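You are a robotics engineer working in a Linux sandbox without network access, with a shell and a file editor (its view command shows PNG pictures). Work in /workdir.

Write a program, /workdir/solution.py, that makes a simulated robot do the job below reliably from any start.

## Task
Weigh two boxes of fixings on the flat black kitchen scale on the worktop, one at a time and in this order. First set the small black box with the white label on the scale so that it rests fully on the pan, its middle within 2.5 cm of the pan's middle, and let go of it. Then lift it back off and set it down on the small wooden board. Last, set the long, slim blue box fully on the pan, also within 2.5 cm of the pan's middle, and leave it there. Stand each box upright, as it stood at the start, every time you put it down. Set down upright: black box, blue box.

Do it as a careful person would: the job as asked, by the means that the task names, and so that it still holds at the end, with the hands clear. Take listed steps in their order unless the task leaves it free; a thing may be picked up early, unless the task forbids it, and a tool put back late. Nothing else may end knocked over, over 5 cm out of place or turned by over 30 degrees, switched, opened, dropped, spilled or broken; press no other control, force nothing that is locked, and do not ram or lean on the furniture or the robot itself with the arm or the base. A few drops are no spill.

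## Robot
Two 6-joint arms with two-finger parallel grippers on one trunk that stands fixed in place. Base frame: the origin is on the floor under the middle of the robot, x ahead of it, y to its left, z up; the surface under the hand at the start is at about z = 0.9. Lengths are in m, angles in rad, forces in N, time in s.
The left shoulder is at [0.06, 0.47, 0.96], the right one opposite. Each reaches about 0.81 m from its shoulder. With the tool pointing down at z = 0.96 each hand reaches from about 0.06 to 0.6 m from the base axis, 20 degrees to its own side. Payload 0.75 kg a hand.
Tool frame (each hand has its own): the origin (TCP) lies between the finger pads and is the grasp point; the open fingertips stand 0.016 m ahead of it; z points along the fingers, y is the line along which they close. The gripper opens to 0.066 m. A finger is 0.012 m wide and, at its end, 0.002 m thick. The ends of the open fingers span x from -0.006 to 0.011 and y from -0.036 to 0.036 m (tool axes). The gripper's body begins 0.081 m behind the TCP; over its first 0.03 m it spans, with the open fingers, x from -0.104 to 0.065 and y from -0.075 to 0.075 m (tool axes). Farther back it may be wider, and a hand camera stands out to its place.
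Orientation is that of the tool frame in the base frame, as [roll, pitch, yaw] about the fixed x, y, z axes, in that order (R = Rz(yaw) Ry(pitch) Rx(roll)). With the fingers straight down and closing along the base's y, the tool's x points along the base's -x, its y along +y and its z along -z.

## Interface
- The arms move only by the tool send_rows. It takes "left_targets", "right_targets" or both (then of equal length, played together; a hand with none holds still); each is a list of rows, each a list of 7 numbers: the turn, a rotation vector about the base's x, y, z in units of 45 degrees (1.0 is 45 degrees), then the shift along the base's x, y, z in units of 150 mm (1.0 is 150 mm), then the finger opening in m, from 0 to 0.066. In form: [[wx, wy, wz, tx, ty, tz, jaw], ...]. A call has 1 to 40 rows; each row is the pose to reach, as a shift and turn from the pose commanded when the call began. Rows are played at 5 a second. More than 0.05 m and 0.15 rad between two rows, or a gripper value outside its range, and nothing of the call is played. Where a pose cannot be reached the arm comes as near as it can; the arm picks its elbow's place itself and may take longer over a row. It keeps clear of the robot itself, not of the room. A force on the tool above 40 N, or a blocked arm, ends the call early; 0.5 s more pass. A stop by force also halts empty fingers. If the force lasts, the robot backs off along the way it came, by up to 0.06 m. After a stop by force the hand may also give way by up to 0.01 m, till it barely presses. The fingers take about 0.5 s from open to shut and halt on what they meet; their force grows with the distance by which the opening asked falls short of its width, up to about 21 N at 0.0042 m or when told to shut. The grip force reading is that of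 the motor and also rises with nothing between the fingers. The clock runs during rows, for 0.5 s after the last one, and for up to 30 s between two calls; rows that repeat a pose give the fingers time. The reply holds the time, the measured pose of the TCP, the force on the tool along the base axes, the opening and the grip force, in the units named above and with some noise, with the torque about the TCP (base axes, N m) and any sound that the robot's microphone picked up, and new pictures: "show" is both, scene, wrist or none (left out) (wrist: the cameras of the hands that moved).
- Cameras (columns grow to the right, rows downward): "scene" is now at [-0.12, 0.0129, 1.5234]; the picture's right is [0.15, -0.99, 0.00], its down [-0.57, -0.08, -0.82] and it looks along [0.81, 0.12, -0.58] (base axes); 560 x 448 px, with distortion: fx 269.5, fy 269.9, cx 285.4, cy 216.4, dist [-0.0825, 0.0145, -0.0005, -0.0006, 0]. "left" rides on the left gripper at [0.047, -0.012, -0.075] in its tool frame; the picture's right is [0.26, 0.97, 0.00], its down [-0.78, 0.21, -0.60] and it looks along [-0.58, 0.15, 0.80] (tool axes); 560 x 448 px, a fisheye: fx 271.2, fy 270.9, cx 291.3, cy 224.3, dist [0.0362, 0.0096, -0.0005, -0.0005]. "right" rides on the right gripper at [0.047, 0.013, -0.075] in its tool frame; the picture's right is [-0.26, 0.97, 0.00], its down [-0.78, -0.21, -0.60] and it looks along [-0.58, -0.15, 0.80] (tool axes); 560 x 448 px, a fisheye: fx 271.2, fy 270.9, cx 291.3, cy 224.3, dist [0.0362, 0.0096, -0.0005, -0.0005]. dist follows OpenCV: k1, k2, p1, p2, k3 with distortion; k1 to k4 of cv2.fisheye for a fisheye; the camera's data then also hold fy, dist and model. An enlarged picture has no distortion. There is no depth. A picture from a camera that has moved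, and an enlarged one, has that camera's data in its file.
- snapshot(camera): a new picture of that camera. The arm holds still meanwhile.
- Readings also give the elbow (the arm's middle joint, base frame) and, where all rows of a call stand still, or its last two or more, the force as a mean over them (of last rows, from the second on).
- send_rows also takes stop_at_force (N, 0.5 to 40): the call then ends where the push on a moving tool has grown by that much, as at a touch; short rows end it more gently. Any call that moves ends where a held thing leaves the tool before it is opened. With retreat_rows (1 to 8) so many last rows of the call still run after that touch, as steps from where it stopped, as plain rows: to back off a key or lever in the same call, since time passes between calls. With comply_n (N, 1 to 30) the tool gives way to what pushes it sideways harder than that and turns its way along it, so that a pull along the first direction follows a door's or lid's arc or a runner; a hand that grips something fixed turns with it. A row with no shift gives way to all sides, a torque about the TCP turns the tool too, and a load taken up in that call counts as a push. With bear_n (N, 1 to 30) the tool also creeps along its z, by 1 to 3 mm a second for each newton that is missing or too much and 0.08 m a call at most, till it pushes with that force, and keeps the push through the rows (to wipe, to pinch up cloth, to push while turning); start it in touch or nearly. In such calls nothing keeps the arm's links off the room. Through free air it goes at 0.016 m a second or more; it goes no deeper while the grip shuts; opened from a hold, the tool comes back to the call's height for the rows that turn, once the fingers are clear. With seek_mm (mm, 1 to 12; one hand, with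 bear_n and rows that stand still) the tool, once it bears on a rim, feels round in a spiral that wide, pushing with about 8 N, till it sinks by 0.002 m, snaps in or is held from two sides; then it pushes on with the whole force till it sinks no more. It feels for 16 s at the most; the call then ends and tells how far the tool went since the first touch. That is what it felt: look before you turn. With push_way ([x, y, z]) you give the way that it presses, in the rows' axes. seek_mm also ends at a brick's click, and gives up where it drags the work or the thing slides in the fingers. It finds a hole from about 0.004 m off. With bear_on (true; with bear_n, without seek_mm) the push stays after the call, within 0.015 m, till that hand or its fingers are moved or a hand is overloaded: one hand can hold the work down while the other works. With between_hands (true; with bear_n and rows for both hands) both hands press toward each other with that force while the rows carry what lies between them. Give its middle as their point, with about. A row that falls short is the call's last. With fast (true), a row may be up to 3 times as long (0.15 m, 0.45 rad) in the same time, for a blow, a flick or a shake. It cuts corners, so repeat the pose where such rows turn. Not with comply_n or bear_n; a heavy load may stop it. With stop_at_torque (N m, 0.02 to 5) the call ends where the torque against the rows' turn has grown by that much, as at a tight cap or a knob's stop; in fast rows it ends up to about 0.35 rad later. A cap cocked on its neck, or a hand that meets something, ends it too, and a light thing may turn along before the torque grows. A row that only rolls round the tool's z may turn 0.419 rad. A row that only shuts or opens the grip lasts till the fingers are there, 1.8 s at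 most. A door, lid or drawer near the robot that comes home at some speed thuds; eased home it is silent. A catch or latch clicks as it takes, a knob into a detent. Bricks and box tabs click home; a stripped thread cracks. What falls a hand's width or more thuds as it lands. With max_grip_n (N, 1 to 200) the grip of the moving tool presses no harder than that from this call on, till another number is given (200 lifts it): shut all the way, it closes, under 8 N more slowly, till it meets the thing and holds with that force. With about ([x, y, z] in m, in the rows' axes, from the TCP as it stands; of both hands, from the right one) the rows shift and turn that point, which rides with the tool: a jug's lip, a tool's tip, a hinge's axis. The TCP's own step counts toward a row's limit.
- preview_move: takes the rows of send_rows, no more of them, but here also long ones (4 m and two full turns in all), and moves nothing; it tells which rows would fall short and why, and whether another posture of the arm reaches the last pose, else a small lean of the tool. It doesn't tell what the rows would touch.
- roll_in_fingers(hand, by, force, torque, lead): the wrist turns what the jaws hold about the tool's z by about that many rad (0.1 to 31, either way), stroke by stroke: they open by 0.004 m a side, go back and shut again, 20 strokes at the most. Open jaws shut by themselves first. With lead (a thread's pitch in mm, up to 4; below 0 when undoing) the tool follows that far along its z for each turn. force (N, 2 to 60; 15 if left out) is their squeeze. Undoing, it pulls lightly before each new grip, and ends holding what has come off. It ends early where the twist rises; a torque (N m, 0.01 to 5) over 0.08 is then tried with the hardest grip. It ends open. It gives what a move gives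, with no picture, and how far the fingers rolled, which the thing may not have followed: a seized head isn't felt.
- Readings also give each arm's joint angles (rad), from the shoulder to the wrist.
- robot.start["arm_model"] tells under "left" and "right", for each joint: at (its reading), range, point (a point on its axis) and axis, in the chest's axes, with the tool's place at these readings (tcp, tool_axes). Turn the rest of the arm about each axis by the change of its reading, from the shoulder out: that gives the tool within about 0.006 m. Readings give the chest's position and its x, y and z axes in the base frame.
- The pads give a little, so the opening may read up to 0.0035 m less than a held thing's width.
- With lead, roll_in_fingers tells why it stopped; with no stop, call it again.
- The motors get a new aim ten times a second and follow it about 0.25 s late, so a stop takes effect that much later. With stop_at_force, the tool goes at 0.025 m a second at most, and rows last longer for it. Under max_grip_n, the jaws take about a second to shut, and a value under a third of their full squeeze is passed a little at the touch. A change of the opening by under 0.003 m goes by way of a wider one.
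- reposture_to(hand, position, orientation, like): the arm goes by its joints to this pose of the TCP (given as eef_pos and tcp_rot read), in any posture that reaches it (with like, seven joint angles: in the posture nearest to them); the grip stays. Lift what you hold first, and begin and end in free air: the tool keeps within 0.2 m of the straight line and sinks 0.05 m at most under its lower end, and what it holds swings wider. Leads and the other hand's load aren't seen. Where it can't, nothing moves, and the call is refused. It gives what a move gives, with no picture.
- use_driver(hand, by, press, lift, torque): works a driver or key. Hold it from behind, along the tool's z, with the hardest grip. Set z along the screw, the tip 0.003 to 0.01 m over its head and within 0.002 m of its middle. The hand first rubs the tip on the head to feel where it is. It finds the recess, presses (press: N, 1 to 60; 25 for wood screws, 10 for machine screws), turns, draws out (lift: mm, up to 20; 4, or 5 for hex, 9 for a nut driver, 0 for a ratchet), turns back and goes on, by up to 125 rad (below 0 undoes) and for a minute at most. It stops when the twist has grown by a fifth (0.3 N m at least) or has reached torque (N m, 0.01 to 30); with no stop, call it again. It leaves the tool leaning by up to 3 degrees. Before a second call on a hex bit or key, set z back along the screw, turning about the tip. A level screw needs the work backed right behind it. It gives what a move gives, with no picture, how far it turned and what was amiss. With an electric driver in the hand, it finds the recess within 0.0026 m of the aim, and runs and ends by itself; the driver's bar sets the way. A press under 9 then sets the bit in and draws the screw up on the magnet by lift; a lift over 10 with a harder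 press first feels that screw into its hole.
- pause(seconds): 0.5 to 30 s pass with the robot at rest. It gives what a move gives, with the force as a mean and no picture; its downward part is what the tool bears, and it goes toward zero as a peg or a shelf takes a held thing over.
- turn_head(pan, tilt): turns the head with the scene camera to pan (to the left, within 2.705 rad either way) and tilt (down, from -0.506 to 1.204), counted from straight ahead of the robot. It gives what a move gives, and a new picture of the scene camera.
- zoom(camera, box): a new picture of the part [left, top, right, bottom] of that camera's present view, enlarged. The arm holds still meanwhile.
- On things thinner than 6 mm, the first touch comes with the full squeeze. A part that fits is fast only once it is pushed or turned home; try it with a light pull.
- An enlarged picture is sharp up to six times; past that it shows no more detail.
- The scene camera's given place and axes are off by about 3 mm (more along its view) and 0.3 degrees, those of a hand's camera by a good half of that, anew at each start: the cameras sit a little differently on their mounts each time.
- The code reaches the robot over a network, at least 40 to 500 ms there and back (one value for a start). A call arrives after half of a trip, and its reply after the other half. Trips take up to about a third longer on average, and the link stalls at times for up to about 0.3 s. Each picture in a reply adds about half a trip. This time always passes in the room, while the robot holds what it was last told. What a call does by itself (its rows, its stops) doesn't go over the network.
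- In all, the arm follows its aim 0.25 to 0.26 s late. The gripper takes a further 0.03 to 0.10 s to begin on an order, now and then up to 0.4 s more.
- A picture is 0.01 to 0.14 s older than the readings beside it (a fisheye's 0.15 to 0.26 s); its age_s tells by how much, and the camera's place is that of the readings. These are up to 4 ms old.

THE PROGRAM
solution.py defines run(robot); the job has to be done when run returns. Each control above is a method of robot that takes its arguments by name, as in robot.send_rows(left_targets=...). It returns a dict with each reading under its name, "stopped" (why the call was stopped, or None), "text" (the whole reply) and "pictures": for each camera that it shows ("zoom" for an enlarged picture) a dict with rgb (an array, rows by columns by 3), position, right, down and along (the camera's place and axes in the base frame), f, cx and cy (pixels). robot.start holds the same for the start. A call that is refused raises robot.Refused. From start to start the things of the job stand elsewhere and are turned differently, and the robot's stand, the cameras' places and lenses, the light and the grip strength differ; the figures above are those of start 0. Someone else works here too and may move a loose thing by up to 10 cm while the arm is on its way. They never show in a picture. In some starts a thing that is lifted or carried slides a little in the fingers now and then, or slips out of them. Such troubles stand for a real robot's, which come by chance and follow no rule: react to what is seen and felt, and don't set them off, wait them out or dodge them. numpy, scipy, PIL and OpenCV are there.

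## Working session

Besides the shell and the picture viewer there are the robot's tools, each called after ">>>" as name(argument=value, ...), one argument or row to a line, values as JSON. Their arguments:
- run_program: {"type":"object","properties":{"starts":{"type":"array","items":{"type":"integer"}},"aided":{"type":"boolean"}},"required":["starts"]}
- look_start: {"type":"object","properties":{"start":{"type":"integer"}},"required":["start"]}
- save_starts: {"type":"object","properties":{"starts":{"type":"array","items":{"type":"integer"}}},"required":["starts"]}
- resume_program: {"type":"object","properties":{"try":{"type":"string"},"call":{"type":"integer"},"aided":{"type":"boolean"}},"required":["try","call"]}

Start 0 reads:
time: 0.0
left_eef_pos: [0.2828, 0.0675, 1.1339]
left_tcp_rot: [3.13, -0.005, 3.141]
left_ft_force: [-0.7, 2.5, -3.5]
left_torque: [-0.11, -0.05, 0.03]
left_width: 0.066
left_grip_force: 0.0
left_joint angles: [1.066, 0.504, 0.0, 0.583, 0.0, 2.068, 1.065]
left_elbow: [0.1549, 0.298, 1.1941]
right_eef_pos: [0.3085, -0.1735, 1.1341]
right_tcp_rot: [-3.133, -0.007, -3.14]
right_ft_force: [0.2, -0.2, 0.5]
right_torque: [0.04, 0.0, -0.03]
right_width: 0.066
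right_grip_force: 0.0
right_joint angles: [0.873, 0.143, 0.0, 1.14, 0.0, 1.871, 0.871]
right_elbow: [0.1249, -0.3921, 1.2479]
chest position: [-0.0, -0.0, 0.9601]
chest axes: [[1.0, 0.0, 0.0], [0.0, 1.0, 0.0], [0.0, 0.0, 1.0]]
head pan, tilt: [0.147, 0.616]
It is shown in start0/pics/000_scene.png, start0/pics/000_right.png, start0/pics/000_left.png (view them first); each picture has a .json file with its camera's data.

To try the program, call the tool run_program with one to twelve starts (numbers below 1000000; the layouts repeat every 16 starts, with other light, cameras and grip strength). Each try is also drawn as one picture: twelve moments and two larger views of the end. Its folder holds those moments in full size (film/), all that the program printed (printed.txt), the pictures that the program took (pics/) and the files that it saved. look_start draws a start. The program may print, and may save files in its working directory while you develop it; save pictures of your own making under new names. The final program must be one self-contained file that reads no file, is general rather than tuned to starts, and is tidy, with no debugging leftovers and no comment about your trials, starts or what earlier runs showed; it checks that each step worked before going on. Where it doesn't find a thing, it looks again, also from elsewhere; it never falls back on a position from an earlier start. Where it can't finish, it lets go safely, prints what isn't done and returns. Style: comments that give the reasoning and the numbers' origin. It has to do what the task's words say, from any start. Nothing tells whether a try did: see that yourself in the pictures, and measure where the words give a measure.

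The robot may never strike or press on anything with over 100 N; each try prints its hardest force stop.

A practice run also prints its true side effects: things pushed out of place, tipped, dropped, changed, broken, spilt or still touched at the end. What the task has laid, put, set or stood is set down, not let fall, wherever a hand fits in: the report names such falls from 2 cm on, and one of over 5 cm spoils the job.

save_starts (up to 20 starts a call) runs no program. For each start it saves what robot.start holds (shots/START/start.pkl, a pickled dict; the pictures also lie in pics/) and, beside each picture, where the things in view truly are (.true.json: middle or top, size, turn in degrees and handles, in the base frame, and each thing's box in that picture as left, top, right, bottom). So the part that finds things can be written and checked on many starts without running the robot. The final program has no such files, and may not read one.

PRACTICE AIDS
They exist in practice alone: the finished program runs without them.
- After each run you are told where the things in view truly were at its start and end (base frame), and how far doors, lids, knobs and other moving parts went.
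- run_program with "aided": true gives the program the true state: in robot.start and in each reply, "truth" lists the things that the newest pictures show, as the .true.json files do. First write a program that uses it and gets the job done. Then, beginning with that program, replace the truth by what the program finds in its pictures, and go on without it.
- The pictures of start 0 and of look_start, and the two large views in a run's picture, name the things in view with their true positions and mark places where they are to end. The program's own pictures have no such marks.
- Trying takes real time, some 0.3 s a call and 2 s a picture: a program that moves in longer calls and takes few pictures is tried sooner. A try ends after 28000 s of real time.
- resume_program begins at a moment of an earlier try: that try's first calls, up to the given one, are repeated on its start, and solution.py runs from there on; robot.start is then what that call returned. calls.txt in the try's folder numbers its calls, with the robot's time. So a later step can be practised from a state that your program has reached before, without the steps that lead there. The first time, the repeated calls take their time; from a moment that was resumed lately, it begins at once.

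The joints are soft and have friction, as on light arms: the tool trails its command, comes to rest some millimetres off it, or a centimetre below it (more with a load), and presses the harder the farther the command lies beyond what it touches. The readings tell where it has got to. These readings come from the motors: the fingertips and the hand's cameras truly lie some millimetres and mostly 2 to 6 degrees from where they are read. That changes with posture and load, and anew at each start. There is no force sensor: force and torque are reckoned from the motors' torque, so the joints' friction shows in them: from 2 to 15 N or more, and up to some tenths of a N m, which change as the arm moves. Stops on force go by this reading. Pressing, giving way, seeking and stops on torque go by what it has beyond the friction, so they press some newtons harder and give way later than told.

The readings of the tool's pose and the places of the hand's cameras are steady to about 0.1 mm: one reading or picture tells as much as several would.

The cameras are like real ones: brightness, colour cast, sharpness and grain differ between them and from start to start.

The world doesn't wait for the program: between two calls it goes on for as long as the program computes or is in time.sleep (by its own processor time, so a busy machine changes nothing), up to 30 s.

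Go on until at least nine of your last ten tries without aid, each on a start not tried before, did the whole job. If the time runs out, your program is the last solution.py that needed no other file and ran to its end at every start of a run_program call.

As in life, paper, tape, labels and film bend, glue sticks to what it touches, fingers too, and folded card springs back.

```bash
cd /workdir; ls -laR . | head -50; cat start0/pics/*.json; nproc; free -g; python3 -c "import cv2, scipy, numpy; print(cv2.__version__, scipy.__version__, numpy.__version__)"; python3 --version; pip list 2>/dev/null
```

```text
.:
total 16
drwxr-xr-x  4 agent agent 4096 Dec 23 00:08 .
drwxr-xr-x 22 root  root  4096 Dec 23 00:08 ..
drwxr-xr-x  2 agent agent 4096 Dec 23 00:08 pics
drwxr-xr-x  3 agent agent 4096 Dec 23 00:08 start0

./pics:
total 8
drwxr-xr-x 2 agent agent 4096 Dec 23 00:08 .
drwxr-xr-x 4 agent agent 4096 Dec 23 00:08 ..

./start0:
total 12
drwxr-xr-x 3 agent agent 4096 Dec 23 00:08 .
drwxr-xr-x 4 agent agent 4096 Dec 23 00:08 ..
drwxr-xr-x 2 agent agent 4096 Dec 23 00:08 pics

./start0/pics:
total 1024
drwxr-xr-x 2 agent agent   4096 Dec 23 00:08 .
drwxr-xr-x 3 agent agent   4096 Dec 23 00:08 ..
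-rw-r--r-- 1 agent agent    273 Jan  1  1970 000_left.json
-rw-r--r-- 1 agent agent 321005 Jan  1  1970 000_left.png
-rw-r--r-- 1 agent agent    276 Jan  1  1970 000_right.json
-rw-r--r-- 1 agent agent 379607 Jan  1  1970 000_right.png
-rw-r--r-- 1 agent agent    277 Jan  1  1970 000_scene.json
-rw-r--r-- 1 agent agent 322305 Jan  1  1970 000_scene.png
{"position": [0.236, 0.0542, 1.2098], "right": [-0.2561, 0.9666, 0.0136], "down": [0.778, 0.1977, 0.5963], "along": [0.5737, 0.1634, -0.8026], "f": 271.2, "cx": 291.3, "cy": 224.3, "fy": 270.9, "dist": [0.0362, 0.0096, -0.0005, -0.0005], "model": "fisheye", "age_s": 0.262}{"position": [0.2628, -0.1605, 1.2101], "right": [0.2538, 0.9672, -0.01], "down": [0.7797, -0.1985, 0.5939], "along": [0.5725, -0.1586, -0.8044], "f": 271.2, "cx": 291.3, "cy": 224.3, "fy": 270.9, "dist": [0.0362, 0.0096, -0.0005, -0.0005], "model": "fisheye", "age_s": 0.191}{"position": [-0.12, 0.0129, 1.5234], "right": [0.1463, -0.9892, 0.0], "down": [-0.5716, -0.0845, -0.8161], "along": [0.8074, 0.1194, -0.5779], "f": 269.5, "cx": 285.4, "cy": 216.4, "fy": 269.9, "dist": [-0.0825, 0.0145, -0.0005, -0.0006, 0], "model": "radial", "age_s": 0.034}2
               total        used        free      shared  buff/cache   available
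Mem:               3           0           3           0           0           3
Swap:              0           0           0
4.12.0 1.16.1 2.3.5
Python 3.13.15
```

View /workdir/start0/pics/000_scene.png

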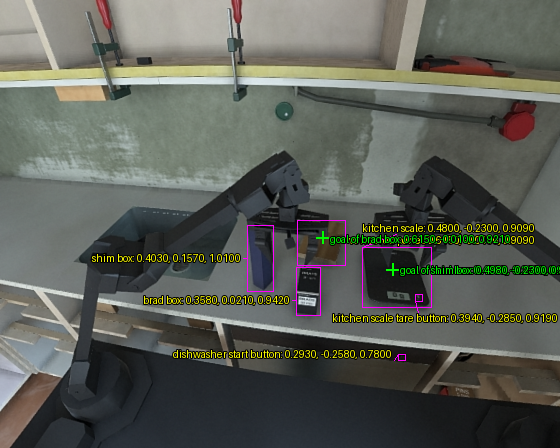

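View /workdir/start0/pics/000_right.png

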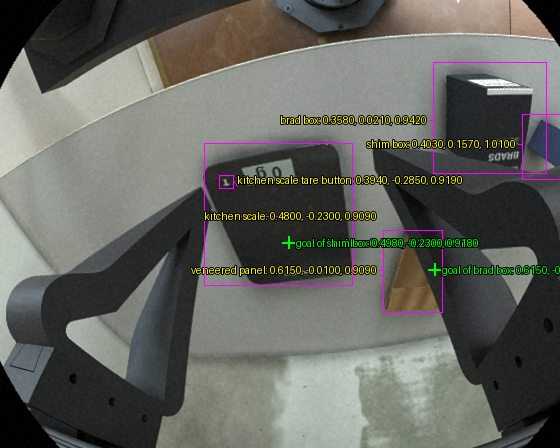

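View /workdir/start0/pics/000_left.png

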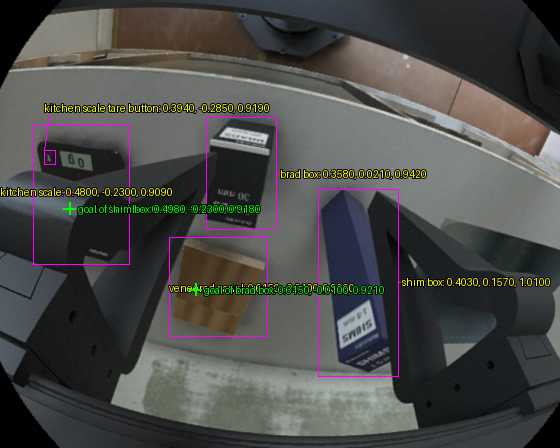

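>>> save_starts(
  starts=[0,1,2,3,4,5,6,7,8,9,10,11,12,13,14,15],
)

```text
shots/0: start.pkl, pics/000_scene.true.json, pics/000_right.true.json, pics/000_left.true.json
shots/1: start.pkl, pics/000_scene.true.json, pics/000_right.true.json, pics/000_left.true.json
shots/2: start.pkl, pics/000_scene.true.json, pics/000_right.true.json, pics/000_left.true.json
shots/3: start.pkl, pics/000_scene.true.json, pics/000_right.true.json, pics/000_left.true.json
shots/4: start.pkl, pics/000_scene.true.json, pics/000_right.true.json, pics/000_left.true.json
shots/5: start.pkl, pics/000_scene.true.json, pics/000_right.true.json, pics/000_left.true.json
shots/6: start.pkl, pics/000_scene.true.json, pics/000_right.true.json, pics/000_left.true.json
shots/7: start.pkl, pics/000_scene.true.json, pics/000_right.true.json, pics/000_left.true.json
shots/8: start.pkl, pics/000_scene.true.json, pics/000_right.true.json, pics/000_left.true.json
shots/9: start.pkl, pics/000_scene.true.json, pics/000_right.true.json, pics/000_left.true.json
shots/10: start.pkl, pics/000_scene.true.json, pics/000_right.true.json, pics/000_left.true.json
shots/11: start.pkl, pics/000_scene.true.json, pics/000_right.true.json, pics/000_left.true.json
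shots/12: start.pkl, pics/000_scene.true.json, pics/000_right.true.json, pics/000_left.true.json
shots/13: start.pkl, pics/000_scene.true.json, pics/000_right.true.json, pics/000_left.true.json
shots/14: start.pkl, pics/000_scene.true.json, pics/000_right.true.json, pics/000_left.true.json
shots/15: start.pkl, pics/000_scene.true.json, pics/000_right.true.json, pics/000_left.true.json
```

```bash
cd /workdir; ls -R shots/0; cat shots/0/pics/000_scene.true.json; echo; python3 -c "
import pickle
d=pickle.load(open('shots/0/start.pkl','rb'))
for k,v in d.items():
    if k=='pictures':
        for c,p in v.items():
            print(c,{a:(b if a!='rgb' else b.shape) for a,b in p.items()})
    else: print(k,v)
"
python3 -c "
from PIL import Image
for g in range(4):
    im=Image.new('RGB',(1120,896))
    for i in range(4):
        im.paste(Image.open(f'shots/{g*4+i}/pics/000_scene.png'),((i%2)*560,(i//2)*448))
    im.resize((1680,1344),Image.LANCZOS).save(f'pics/sheet{g}.png')
"
```

```text
shots/0:
pics
start.pkl

shots/0/pics:
000_left.json
000_left.png
000_left.true.json
000_right.json
000_right.png
000_right.true.json
000_scene.json
000_scene.png
000_scene.true.json
{"time_s": 0.0, "things": [{"name": "brad box", "centre": [0.358, 0.021, 0.942], "size": [0.055, 0.09, 0.085], "yaw": -90.0, "tilt": 0, "foot_top_z": [0.9, 0.985], "box": [296, 267, 320, 315]}, {"name": "kitchen scale pan", "top": [0.498, -0.23, 0.918], "size": [0.146, 0.14], "yaw": -90.0}, {"name": "veneered panel", "centre": [0.615, -0.01, 0.909], "size": [0.2, 0.13, 0.018], "yaw": -10.0, "tilt": 0, "foot_top_z": [0.9, 0.918], "box": [297, 220, 345, 265]}, {"name": "shim box", "centre": [0.403, 0.157, 1.01], "size": [0.045, 0.04, 0.22], "yaw": 154.0, "tilt": 0, "foot_top_z": [0.9, 1.12], "box": [247, 225, 273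, 291]}, {"name": "kitchen scale tare button", "centre": [0.394, -0.285, 0.919], "handles": [[0.394, -0.285, 0.921]], "moves": "slides", "axis": [0.0, 0.0, -1.0], "now": -0.0, "shut_open": [0.0, 0.002], "box": [415, 294, 422, 301]}, {"name": "kitchen scale", "centre": [0.48, -0.23, 0.909], "size": [0.17, 0.22, 0.018], "yaw": -90.0, "tilt": 0, "foot_top_z": [0.9, 0.918], "box": [362, 247, 431, 307]}, {"name": "dishwasher start button", "centre": [0.293, -0.258, 0.78], "handles": [[0.288, -0.258, 0.78]], "moves": "slides", "axis": [1.0, 0.0, 0.0], "now": -0.0, "shut_open": [0.0, 0.004], "box": [398, 354, 405, 360]}]}
stopped None
text time: 0.0
left_eef_pos: [0.2828, 0.0675, 1.1339]
left_tcp_rot: [3.13, -0.005, 3.141]
left_ft_force: [-0.7, 2.5, -3.5]
left_torque: [-0.11, -0.05, 0.03]
left_width: 0.066
left_grip_force: 0.0
left_joint angles: [1.066, 0.504, 0.0, 0.583, 0.0, 2.068, 1.065]
left_elbow: [0.1549, 0.298, 1.1941]
right_eef_pos: [0.3085, -0.1735, 1.1341]
right_tcp_rot: [-3.133, -0.007, -3.14]
right_ft_force: [0.2, -0.2, 0.5]
right_torque: [0.04, 0.0, -0.03]
right_width: 0.066
right_grip_force: 0.0
right_joint angles: [0.873, 0.143, 0.0, 1.14, 0.0, 1.871, 0.871]
right_elbow: [0.1249, -0.3921, 1.2479]
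chest position: [-0.0, -0.0, 0.9601]
chest axes: [[1.0, 0.0, 0.0], [0.0, 1.0, 0.0], [0.0, 0.0, 1.0]]
head pan, tilt: [0.147, 0.616]
time 0.0
left_eef_pos [0.2828, 0.0675, 1.1339]
left_tcp_rot [3.13, -0.005, 3.141]
left_ft_force [-0.7, 2.5, -3.5]
left_torque [-0.11, -0.05, 0.03]
left_width 0.066
left_grip_force 0.0
left_joint angles [1.066, 0.504, 0.0, 0.583, 0.0, 2.068, 1.065]
left_elbow [0.1549, 0.298, 1.1941]
right_eef_pos [0.3085, -0.1735, 1.1341]
right_tcp_rot [-3.133, -0.007, -3.14]
right_ft_force [0.2, -0.2, 0.5]
right_torque [0.04, 0.0, -0.03]
right_width 0.066
right_grip_force 0.0
right_joint angles [0.873, 0.143, 0.0, 1.14, 0.0, 1.871, 0.871]
right_elbow [0.1249, -0.3921, 1.2479]
chest position [-0.0, -0.0, 0.9601]
chest axes [[1.0, 0.0, 0.0], [0.0, 1.0, 0.0], [0.0, 0.0, 1.0]]
head pan, tilt [0.147, 0.616]
scene {'position': array([-0.12  ,  0.0129,  1.5234]), 'right': array([ 0.1463, -0.9892,  0.    ]), 'down': array([-0.5716, -0.0845, -0.8161]), 'along': array([ 0.8074,  0.1194, -0.5779]), 'f': 269.5, 'cx': 285.4, 'cy': 216.4, 'fy': 269.9, 'dist': array([-0.0825,  0.0145, -0.0005, -0.0006,  0.    ]), 'model': 'radial', 'age_s': 0.034, 'rgb': (448, 560, 3)}
right {'position': array([ 0.2628, -0.1605,  1.2101]), 'right': array([ 0.2538,  0.9672, -0.01  ]), 'down': array([ 0.7797, -0.1985,  0.5939]), 'along': array([ 0.5725, -0.1586, -0.8044]), 'f': 271.2, 'cx': 291.3, 'cy': 224.3, 'fy': 270.9, 'dist': array([ 0.0362,  0.0096, -0.0005, -0.0005]), 'model': 'fisheye', 'age_s': 0.191, 'rgb': (448, 560, 3)}
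left {'position': array([0.236 , 0.0542, 1.2098]), 'right': array([-0.2561,  0.9666,  0.0136]), 'down': array([0.778 , 0.1977, 0.5963]), 'along': array([ 0.5737,  0.1634, -0.8026]), 'f': 271.2, 'cx': 291.3, 'cy': 224.3, 'fy': 270.9, 'dist': array([ 0.0362,  0.0096, -0.0005, -0.0005]), 'model': 'fisheye', 'age_s': 0.262, 'rgb': (448, 560, 3)}
arm_model {'left': {'at': [1.06552, 0.50423, 0.0, 0.58294, -0.00052, 2.06856, 1.0643], 'range': [[-3.05433, 3.05433], [-1.81514, 1.22173], [0.0, 0.0], [0.03491, 3.10669], [-3.05433, 3.05433], [-1.8326, 2.19911], [-3.05433, 3.05433]], 'point': [[0.06, 0.47, -0.048], [0.06, 0.47, 0.0], [0.06, 0.47, 0.0], [0.1554, 0.2975, 0.2339], [0.2411, 0.1426, 0.3269], [0.2839, 0.0651, 0.3734], [0.2833, 0.0664, 0.2687]], 'axis': [[0.0, 0.0, -1.0], [0.8751, 0.484, 0.0], [0.0, 0.0, 0.0], [0.8751, 0.484, 0.0], [-0.4285, 0.7747, -0.465], [0.875, 0.4842, 0.0004], [0.0065, -0.0125, 0.9999]], 'slides': [False, False, False, False, False, False, False], 'tcp': [0.2827, 0.0676, 0.1737], 'tool_axes': [[-1.0, 0.0003, 0.0057], [0.0004, 0.9999, 0.0125], [-0.0057, 0.0125, -0.9999]]}, 'right': {'at': [0.87336, 0.14259, 0.0, 1.13987, 0.00035, 1.87152, 0.87109], 'range': [[-3.05433, 3.05433], [-1.81514, 1.22173], [0.0, 0.0], [0.03491, 3.10669], [-3.05433, 3.05433], [-1.8326, 2.19911], [-3.05433, 3.05433]], 'point': [[0.06, -0.47, -0.0481], [0.06, -0.47, 0.0], [0.06, -0.47, 0.0], [0.1252, -0.3922, 0.2885], [0.2484, -0.2452, 0.3454], [0.3099, -0.1717, 0.3738], [0.3091, -0.1727, 0.2691]], 'axis': [[0.0, 0.0, 1.0], [-0.7665, 0.6422, 0.0], [0.0, 0.0, 0.0], [-0.7665, 0.6422, 0.0], [0.6157, 0.7349, 0.2845], [-0.7666, 0.6421, 0.0004], [-0.0081, -0.0091, -0.9999]], 'slides': [False, False, False, False, False, False, False], 'tcp': [0.3084, -0.1735, 0.1741], 'tool_axes': [[-1.0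, -0.0015, 0.0073], [-0.0016, 1.0, -0.0091], [-0.0073, -0.0091, -0.9999]]}}
```

View /workdir/pics/sheet0.png

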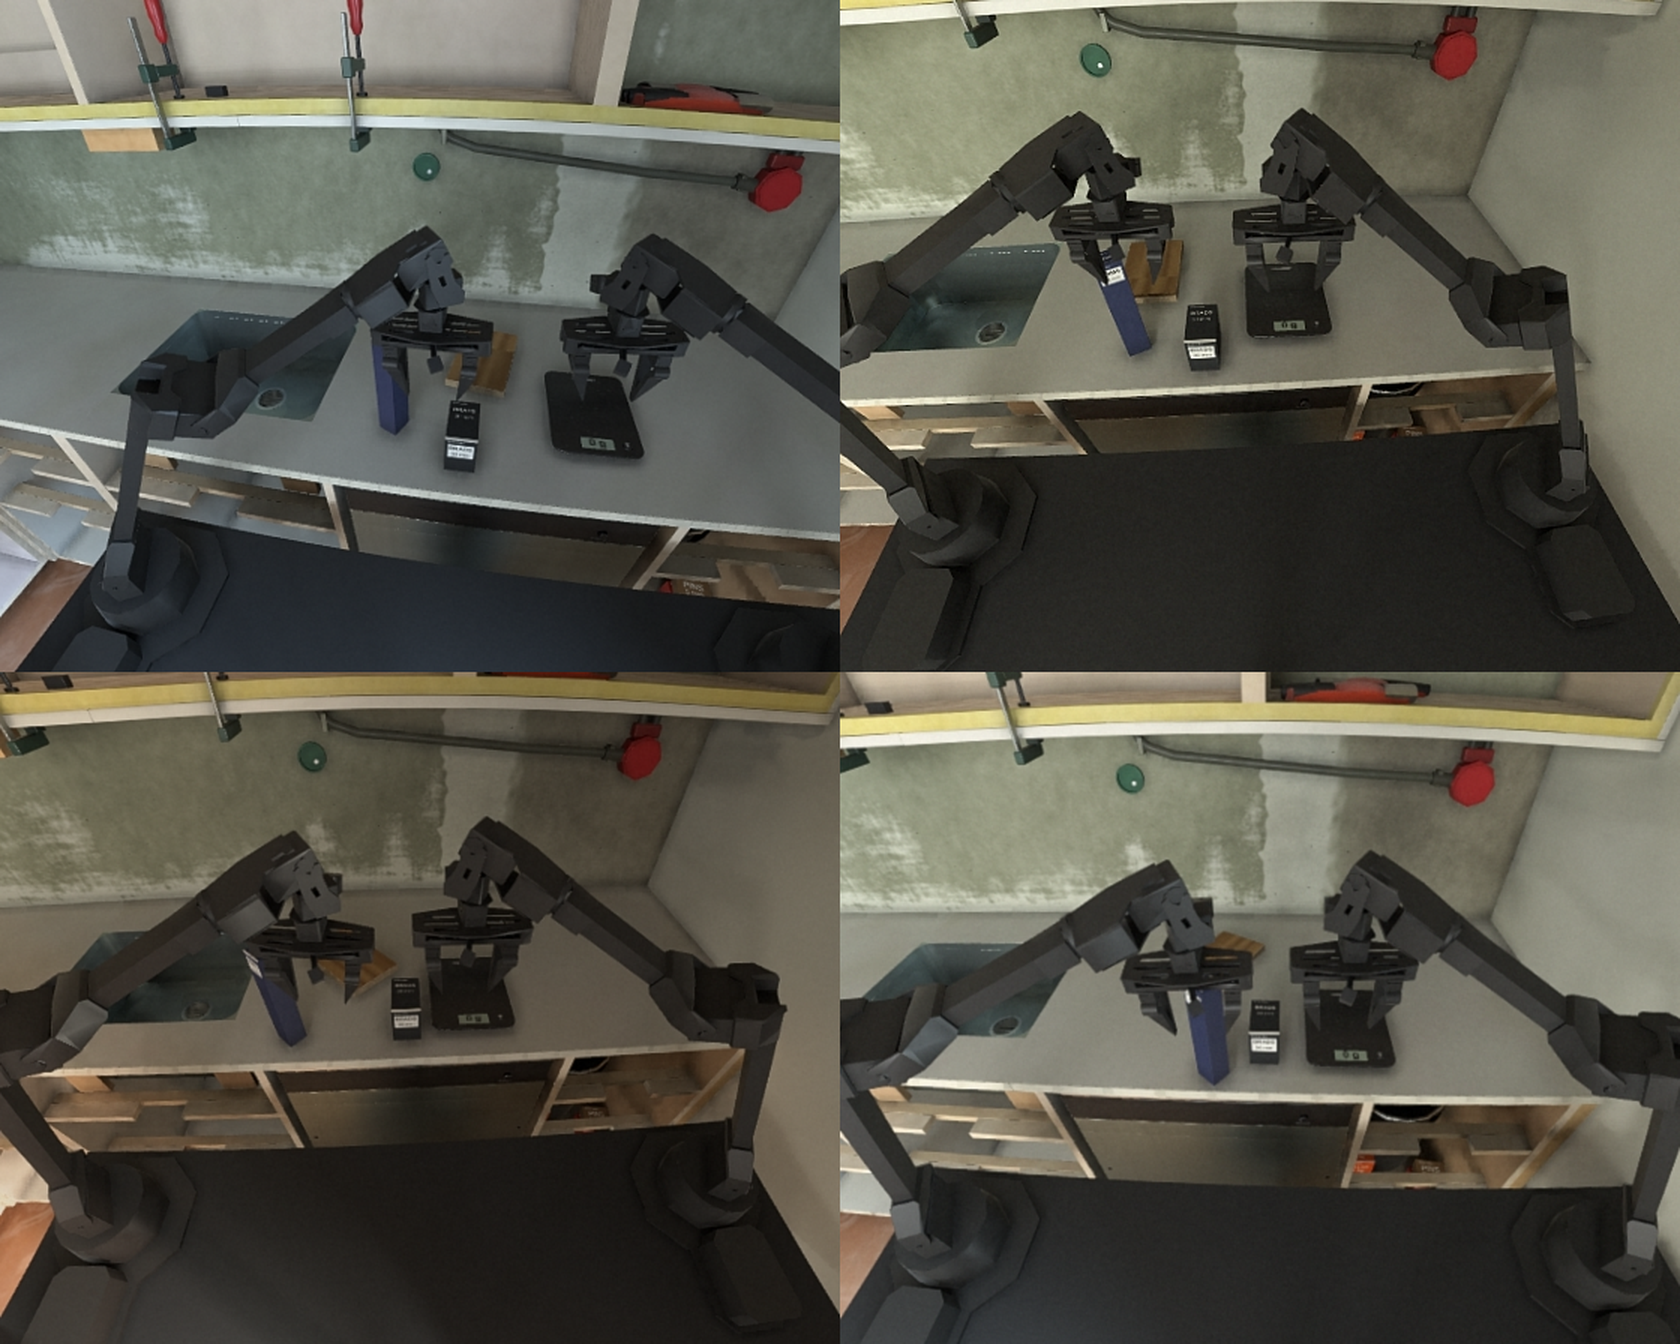

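```bash
cd /workdir; cat > tab.py <<'E'
import json,pickle,sys,glob,numpy as np
for s in sorted(int(p.split('/')[1]) for p in glob.glob('shots/*')):
    th={}
    for c in ('scene','left','right'):
        for t in json.load(open(f'shots/{s}/pics/000_{c}.true.json'))['things']: th[t['name']]=t
    d=pickle.load(open(f'shots/{s}/start.pkl','rb'))
    print(s,'L',d['left_eef_pos'],'R',d['right_eef_pos'],d['head pan, tilt'],d['pictures']['scene']['position'],d['pictures']['scene']['f'],d['chest position'])
    for n,t in sorted(th.items()):
        if 'button' in n and 'dish' not in n: continue
        print('    ',n,t.get('centre',t.get('top')),t.get('size'),t.get('yaw'),t.get('foot_top_z'))
E
python3 tab.py
```

```text
0 L [0.2828, 0.0675, 1.1339] R [0.3085, -0.1735, 1.1341] [0.147, 0.616] [-0.12    0.0129  1.5234] 269.5 [-0.0, -0.0, 0.9601]
     brad box [0.358, 0.021, 0.942] [0.055, 0.09, 0.085] -90.0 [0.9, 0.985]
     dishwasher start button [0.293, -0.258, 0.78] None None None
     kitchen scale [0.48, -0.23, 0.909] [0.17, 0.22, 0.018] -90.0 [0.9, 0.918]
     kitchen scale pan [0.498, -0.23, 0.918] [0.146, 0.14] -90.0 None
     shim box [0.403, 0.157, 1.01] [0.045, 0.04, 0.22] 154.0 [0.9, 1.12]
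     veneered panel [0.615, -0.01, 0.909] [0.2, 0.13, 0.018] -10.0 [0.9, 0.918]
1 L [0.3105, 0.1721, 1.1338] R [0.2835, -0.0631, 1.1341] [-0.059, 0.84] [-0.1284 -0.0046  1.5047] 263.0 [-0.0001, 0.0001, 0.9601]
     brad box [0.346, 0.084, 0.942] [0.055, 0.09, 0.085] -90.0 [0.9, 0.985]
     dishwasher start button [0.293, -0.108, 0.78] None None None
     kitchen scale [0.473, -0.08, 0.909] [0.17, 0.22, 0.018] -90.0 [0.9, 0.918]
     kitchen scale pan [0.491, -0.08, 0.918] [0.146, 0.14] -90.0 None
     shim box [0.369, 0.22, 1.01] [0.045, 0.04, 0.22] 115.0 [0.9, 1.12]
     veneered panel [0.587, 0.219, 0.909] [0.2, 0.13, 0.018] -179.0 [0.9, 0.918]
2 L [0.2632, 0.1231, 1.1342] R [0.279, -0.081, 1.134] [-0.058, 0.784] [-0.1257 -0.0046  1.5091] 259.4 [-0.0, 0.0, 0.96]
     brad box [0.406, 0.009, 0.942] [0.055, 0.09, 0.085] -90.0 [0.9, 0.985]
     dishwasher start button [0.343, -0.208, 0.78] None None None
     kitchen scale [0.48, -0.127, 0.909] [0.17, 0.22, 0.018] -90.0 [0.9, 0.918]
     kitchen scale pan [0.498, -0.127, 0.918] [0.146, 0.14] -90.0 None
     shim box [0.383, 0.24, 1.01] [0.045, 0.04, 0.22] -134.0 [0.9, 1.12]
     veneered panel [0.603, 0.141, 0.909] [0.2, 0.13, 0.018] 42.0 [0.9, 0.918]
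3 L [0.2658, 0.1176, 1.134] R [0.2756, -0.0907, 1.1341] [0.033, 0.719] [-0.1228  0.0028  1.5146] 277.5 [-0.0001, 0.0002, 0.9601]
     brad box [0.427, 0.024, 0.942] [0.055, 0.09, 0.085] -90.0 [0.9, 0.985]
     dishwasher start button [0.343, -0.058, 0.78] None None None
     kitchen scale [0.48, -0.14, 0.909] [0.17, 0.22, 0.018] -90.0 [0.9, 0.918]
     kitchen scale pan [0.498, -0.14, 0.918] [0.146, 0.14] -90.0 None
     shim box [0.358, 0.117, 1.01] [0.045, 0.04, 0.22] 49.0 [0.9, 1.12]
     veneered panel [0.704, 0.141, 0.909] [0.2, 0.13, 0.018] 152.0 [0.9, 0.918]
4 L [0.3004, 0.4701, 1.1579] R [0.3101, -0.2814, 1.1352] [-0.115, 0.782] [-0.126  -0.0094  1.5094] 319.9 [-0.0001, 0.0, 0.9599]
     brad box [0.347, -0.162, 0.942] [0.055, 0.09, 0.085] -90.0 [0.9, 0.985]
     dishwasher start button [0.293, -0.258, 0.78] None None None
     kitchen scale [0.43, -0.307, 0.909] [0.17, 0.22, 0.018] -90.0 [0.9, 0.918]
     kitchen scale pan [0.448, -0.307, 0.918] [0.146, 0.14] -90.0 None
     shim box [0.365, -0.054, 1.01] [0.045, 0.04, 0.22] -92.0 [0.9, 1.12]
     veneered panel [0.635, -0.186, 0.909] [0.2, 0.13, 0.018] -101.0 [0.9, 0.918]
5 L [0.2593, 0.1308, 1.134] R [0.2674, -0.1125, 1.134] [0.279, 0.621] [-0.1226  0.0243  1.5229] 283.2 [-0.0001, -0.0001, 0.9599]
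     brad box [0.4, 0.072, 0.942] [0.055, 0.09, 0.085] -90.0 [0.9, 0.985]
     dishwasher start button [0.293, -0.108, 0.78] None None None
     kitchen scale [0.471, -0.08, 0.909] [0.17, 0.22, 0.018] -90.0 [0.9, 0.918]
     kitchen scale pan [0.489, -0.08, 0.918] [0.146, 0.14] -90.0 None
     shim box [0.374, 0.18, 1.01] [0.045, 0.04, 0.22] 28.0 [0.9, 1.12]
     veneered panel [0.704, 0.128, 0.909] [0.2, 0.13, 0.018] -80.0 [0.9, 0.918]
6 L [0.2584, 0.1325, 1.1345] R [0.2719, -0.1007, 1.1342] [0.236, 0.668] [-0.1232  0.02    1.5189] 316.0 [0.0001, 0.0001, 0.96]
     brad box [0.482, 0.033, 0.942] [0.055, 0.09, 0.085] -90.0 [0.9, 0.985]
     dishwasher start button [0.393, -0.258, 0.78] None None None
     kitchen scale [0.53, -0.133, 0.909] [0.17, 0.22, 0.018] -90.0 [0.9, 0.918]
     kitchen scale pan [0.548, -0.133, 0.918] [0.146, 0.14] -90.0 None
     shim box [0.47, 0.167, 1.01] [0.045, 0.04, 0.22] 174.0 [0.9, 1.12]
     veneered panel [0.641, 0.187, 0.909] [0.2, 0.13, 0.018] 72.0 [0.9, 0.918]
7 L [0.2569, 0.1346, 1.1355] R [0.2759, -0.092, 1.1338] [-0.033, 0.934] [-0.1334 -0.0024  1.4975] 306.6 [-0.0001, -0.0001, 0.96]
     brad box [0.304, 0.013, 0.942] [0.055, 0.09, 0.085] -90.0 [0.9, 0.985]
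     dishwasher start button [0.293, -0.108, 0.78] None None None
     kitchen scale [0.43, -0.172, 0.909] [0.17, 0.22, 0.018] -90.0 [0.9, 0.918]
     kitchen scale pan [0.448, -0.172, 0.918] [0.146, 0.14] -90.0 None
     shim box [0.342, 0.211, 1.01] [0.045, 0.04, 0.22] 135.0 [0.9, 1.12]
     veneered panel [0.544, 0.089, 0.909] [0.2, 0.13, 0.018] 8.0 [0.9, 0.918]
8 L [0.2708, 0.1052, 1.1346] R [0.2711, -0.1031, 1.134] [0.262, 0.579] [-0.121   0.0231  1.5268] 287.0 [0.0002, 0.0, 0.9599]
     brad box [0.409, 0.031, 0.942] [0.055, 0.09, 0.085] -90.0 [0.9, 0.985]
     dishwasher start button [0.343, -0.158, 0.78] None None None
     kitchen scale [0.43, -0.13, 0.909] [0.17, 0.22, 0.018] -90.0 [0.9, 0.918]
     kitchen scale pan [0.448, -0.13, 0.918] [0.146, 0.14] -90.0 None
     shim box [0.406, 0.232, 1.01] [0.045, 0.04, 0.22] -140.0 [0.9, 1.12]
     veneered panel [0.668, 0.079, 0.909] [0.2, 0.13, 0.018] 121.0 [0.9, 0.918]
9 L [0.2736, 0.098, 1.1339] R [0.2933, -0.1984, 1.1355] [-0.051, 0.808] [-0.1268 -0.0041  1.5073] 293.7 [-0.0001, 0.0, 0.96]
     brad box [0.336, -0.015, 0.942] [0.055, 0.09, 0.085] -90.0 [0.9, 0.985]
     dishwasher start button [0.293, -0.108, 0.78] None None None
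     kitchen scale [0.43, -0.246, 0.909] [0.17, 0.22, 0.018] -90.0 [0.9, 0.918]
     kitchen scale pan [0.448, -0.246, 0.918] [0.146, 0.14] -90.0 None
     shim box [0.381, 0.165, 1.01] [0.045, 0.04, 0.22] -81.0 [0.9, 1.12]
     veneered panel [0.614, 0.018, 0.909] [0.2, 0.13, 0.018] -127.0 [0.9, 0.918]
10 L [0.2658, 0.1168, 1.1339] R [0.2706, -0.1044, 1.134] [0.164, 0.81] [-0.1279  0.0132  1.507 ] 323.7 [0.0, 0.0, 0.9602]
     brad box [0.375, -0.006, 0.942] [0.055, 0.09, 0.085] -90.0 [0.9, 0.985]
     dishwasher start button [0.293, -0.208, 0.78] None None None
     kitchen scale [0.43, -0.145, 0.909] [0.17, 0.22, 0.018] -90.0 [0.9, 0.918]
     kitchen scale pan [0.448, -0.145, 0.918] [0.146, 0.14] -90.0 None
     shim box [0.365, 0.212, 1.01] [0.045, 0.04, 0.22] 121.0 [0.9, 1.12]
     veneered panel [0.53, 0.177, 0.909] [0.2, 0.13, 0.018] 162.0 [0.9, 0.918]
11 L [0.3053, 0.1801, 1.1341] R [0.2755, -0.092, 1.1339] [0.021, 0.684] [-0.1214  0.0019  1.5175] 334.8 [0.0001, -0.0002, 0.9599]
     brad box [0.374, 0.077, 0.942] [0.055, 0.09, 0.085] -90.0 [0.9, 0.985]
     dishwasher start button [0.293, -0.208, 0.78] None None None
     kitchen scale [0.43, -0.071, 0.909] [0.17, 0.22, 0.018] -90.0 [0.9, 0.918]
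     kitchen scale pan [0.448, -0.071, 0.918] [0.146, 0.14] -90.0 None
     screw clamp [0.599, 0.288, 1.471] [0.022, 0.082, 0.196] -90.0 [1.372, 1.57]
     shim box [0.379, 0.181, 1.01] [0.045, 0.04, 0.22] 9.0 [0.9, 1.12]
     veneered panel [0.658, 0.235, 0.909] [0.2, 0.13, 0.018] -77.0 [0.9, 0.918]
12 L [0.2814, 0.0713, 1.134] R [0.2582, -0.1315, 1.1346] [-0.03, 0.806] [-0.1266 -0.0024  1.5074] 258.0 [0.0, 0.0001, 0.9598]
     brad box [0.307, -0.083, 0.942] [0.055, 0.09, 0.085] -90.0 [0.9, 0.985]
     dishwasher start button [0.293, -0.208, 0.78] None None None
     kitchen scale [0.43, -0.225, 0.909] [0.17, 0.22, 0.018] -90.0 [0.9, 0.918]
     kitchen scale pan [0.448, -0.225, 0.918] [0.146, 0.14] -90.0 None
     shim box [0.332, 0.143, 1.01] [0.045, 0.04, 0.22] -144.0 [0.9, 1.12]
     veneered panel [0.649, 0.076, 0.909] [0.2, 0.13, 0.018] -107.0 [0.9, 0.918]
13 L [0.2614, 0.1269, 1.1603] R [0.2736, -0.0961, 1.1333] [-0.127, 0.829] [-0.1284 -0.0101  1.5056] 254.3 [-0.0001, -0.0001, 0.9601]
     brad box [0.404, 0.066, 0.942] [0.055, 0.09, 0.085] -90.0 [0.9, 0.985]
     dishwasher start button [0.343, -0.208, 0.78] None None None
     kitchen scale [0.48, -0.062, 0.909] [0.17, 0.22, 0.018] -90.0 [0.9, 0.918]
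     kitchen scale pan [0.498, -0.062, 0.918] [0.146, 0.14] -90.0 None
     shim box [0.413, 0.209, 1.01] [0.045, 0.04, 0.22] 79.0 [0.9, 1.12]
     veneered panel [0.697, 0.147, 0.909] [0.2, 0.13, 0.018] -164.0 [0.9, 0.918]
14 L [0.277, 0.0874, 1.1331] R [0.2984, -0.1912, 1.1348] [-0.068, 0.817] [-0.1273 -0.0055  1.5066] 253.0 [-0.0001, -0.0, 0.96]
     brad box [0.434, -0.063, 0.942] [0.055, 0.09, 0.085] -90.0 [0.9, 0.985]
     dishwasher start button [0.343, -0.258, 0.78] None None None
     kitchen scale [0.53, -0.23, 0.909] [0.17, 0.22, 0.018] -90.0 [0.9, 0.918]
     kitchen scale pan [0.548, -0.23, 0.918] [0.146, 0.14] -90.0 None
     shim box [0.422, 0.035, 1.01] [0.045, 0.04, 0.22] -175.0 [0.9, 1.12]
     veneered panel [0.676, 0.107, 0.909] [0.2, 0.13, 0.018] 66.0 [0.9, 0.918]
15 L [0.274, 0.0957, 1.1342] R [0.2658, -0.1159, 1.1346] [-0.147, 0.663] [-0.1216 -0.0126  1.5192] 308.7 [-0.0001, 0.0, 0.9601]
     brad box [0.354, -0.006, 0.942] [0.055, 0.09, 0.085] -90.0 [0.9, 0.985]
     dishwasher start button [0.343, -0.208, 0.78] None None None
     kitchen scale [0.48, -0.213, 0.909] [0.17, 0.22, 0.018] -90.0 [0.9, 0.918]
     kitchen scale pan [0.498, -0.213, 0.918] [0.146, 0.14] -90.0 None
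     shim box [0.374, 0.191, 1.01] [0.045, 0.04, 0.22] -4.0 [0.9, 1.12]
     veneered panel [0.623, 0.009, 0.909] [0.2, 0.13, 0.018] -92.0 [0.9, 0.918]
```

View /workdir/pics/sheet1.png

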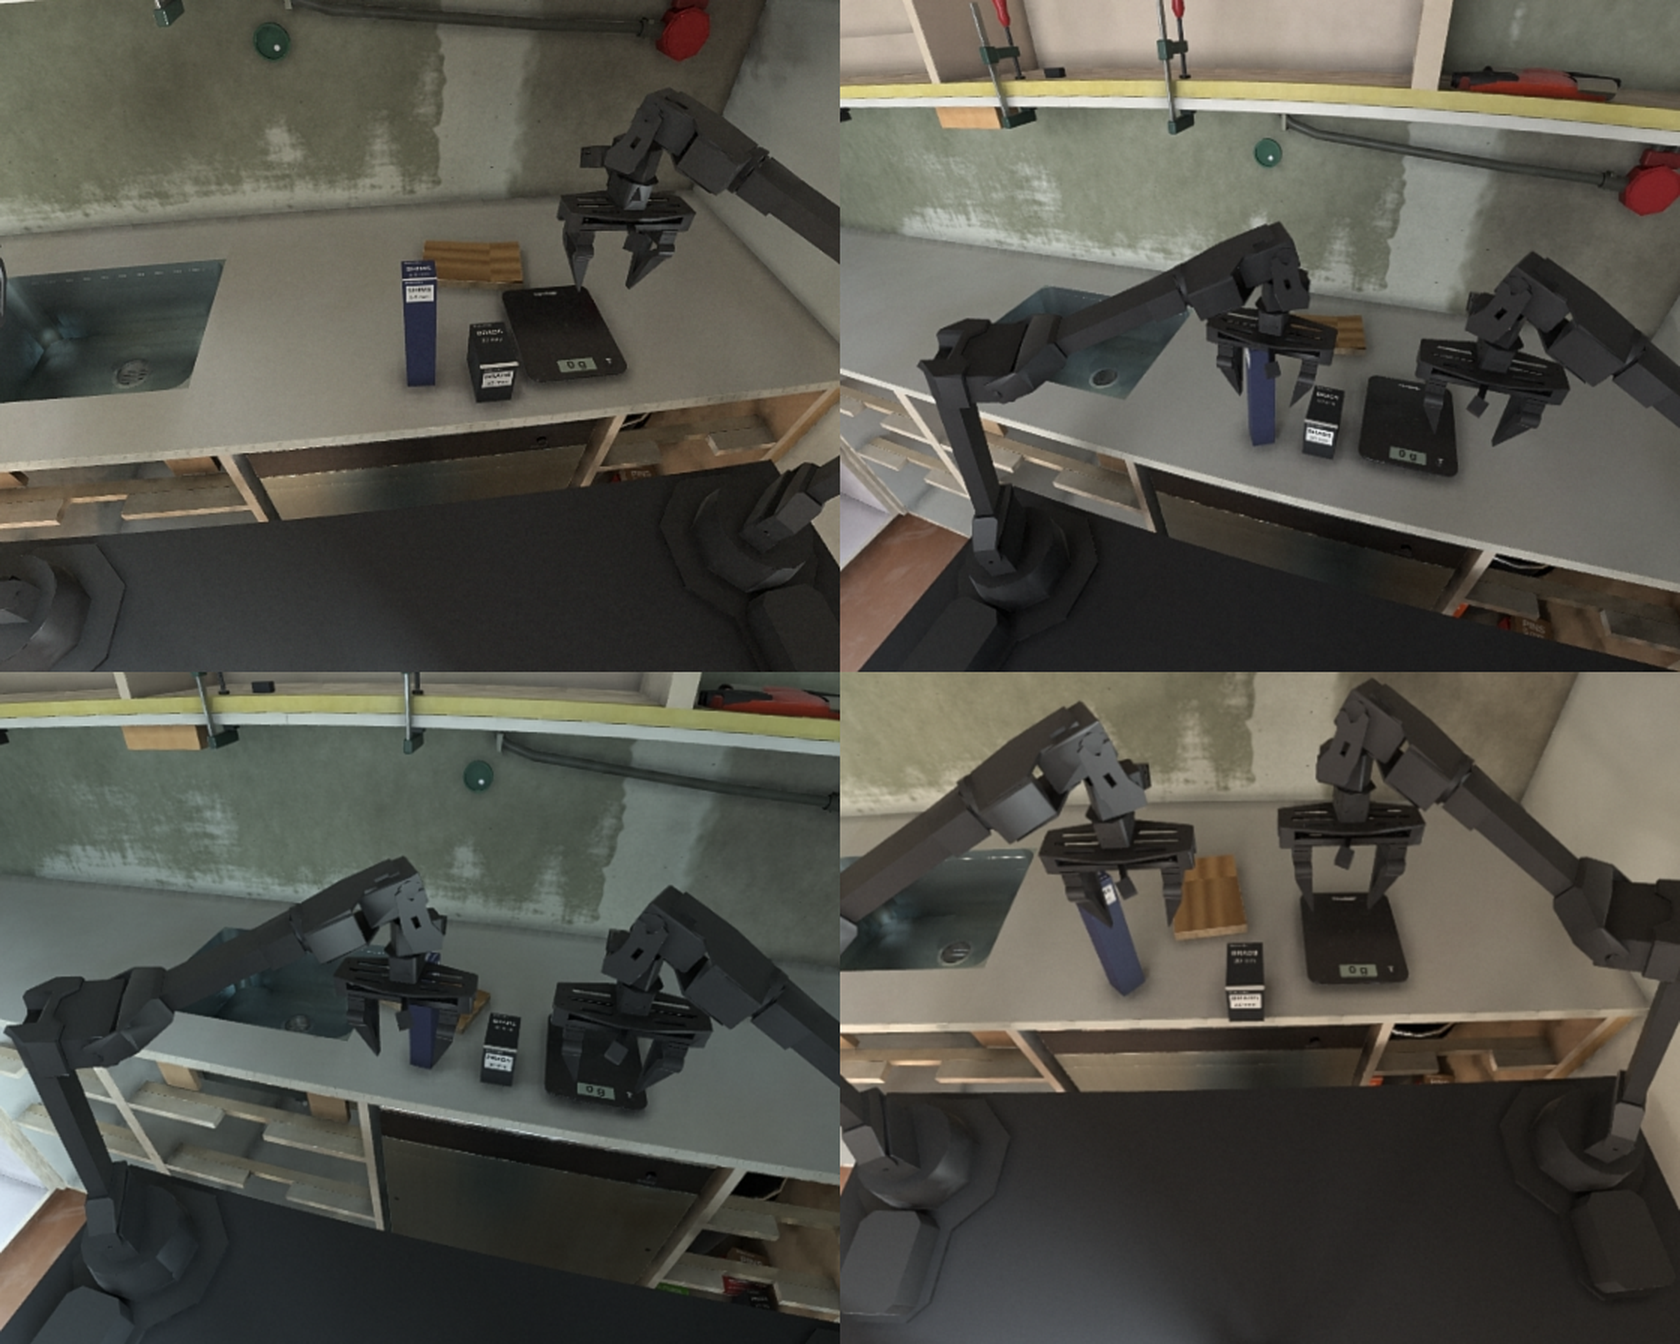

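```bash
cd /workdir; python3 -c "
from PIL import Image
im=Image.new('RGB',(1680,1344))
for i,(s,c) in enumerate([(0,'left'),(0,'right'),(2,'left'),(3,'left'),(7,'left'),(7,'right'),(10,'left'),(12,'right'),(14,'left')]):
    im.paste(Image.open(f'shots/{s}/pics/000_{c}.png'),((i%3)*560,(i//3)*448))
im.save('pics/hand.png')
"
```

```text
(no output)
```

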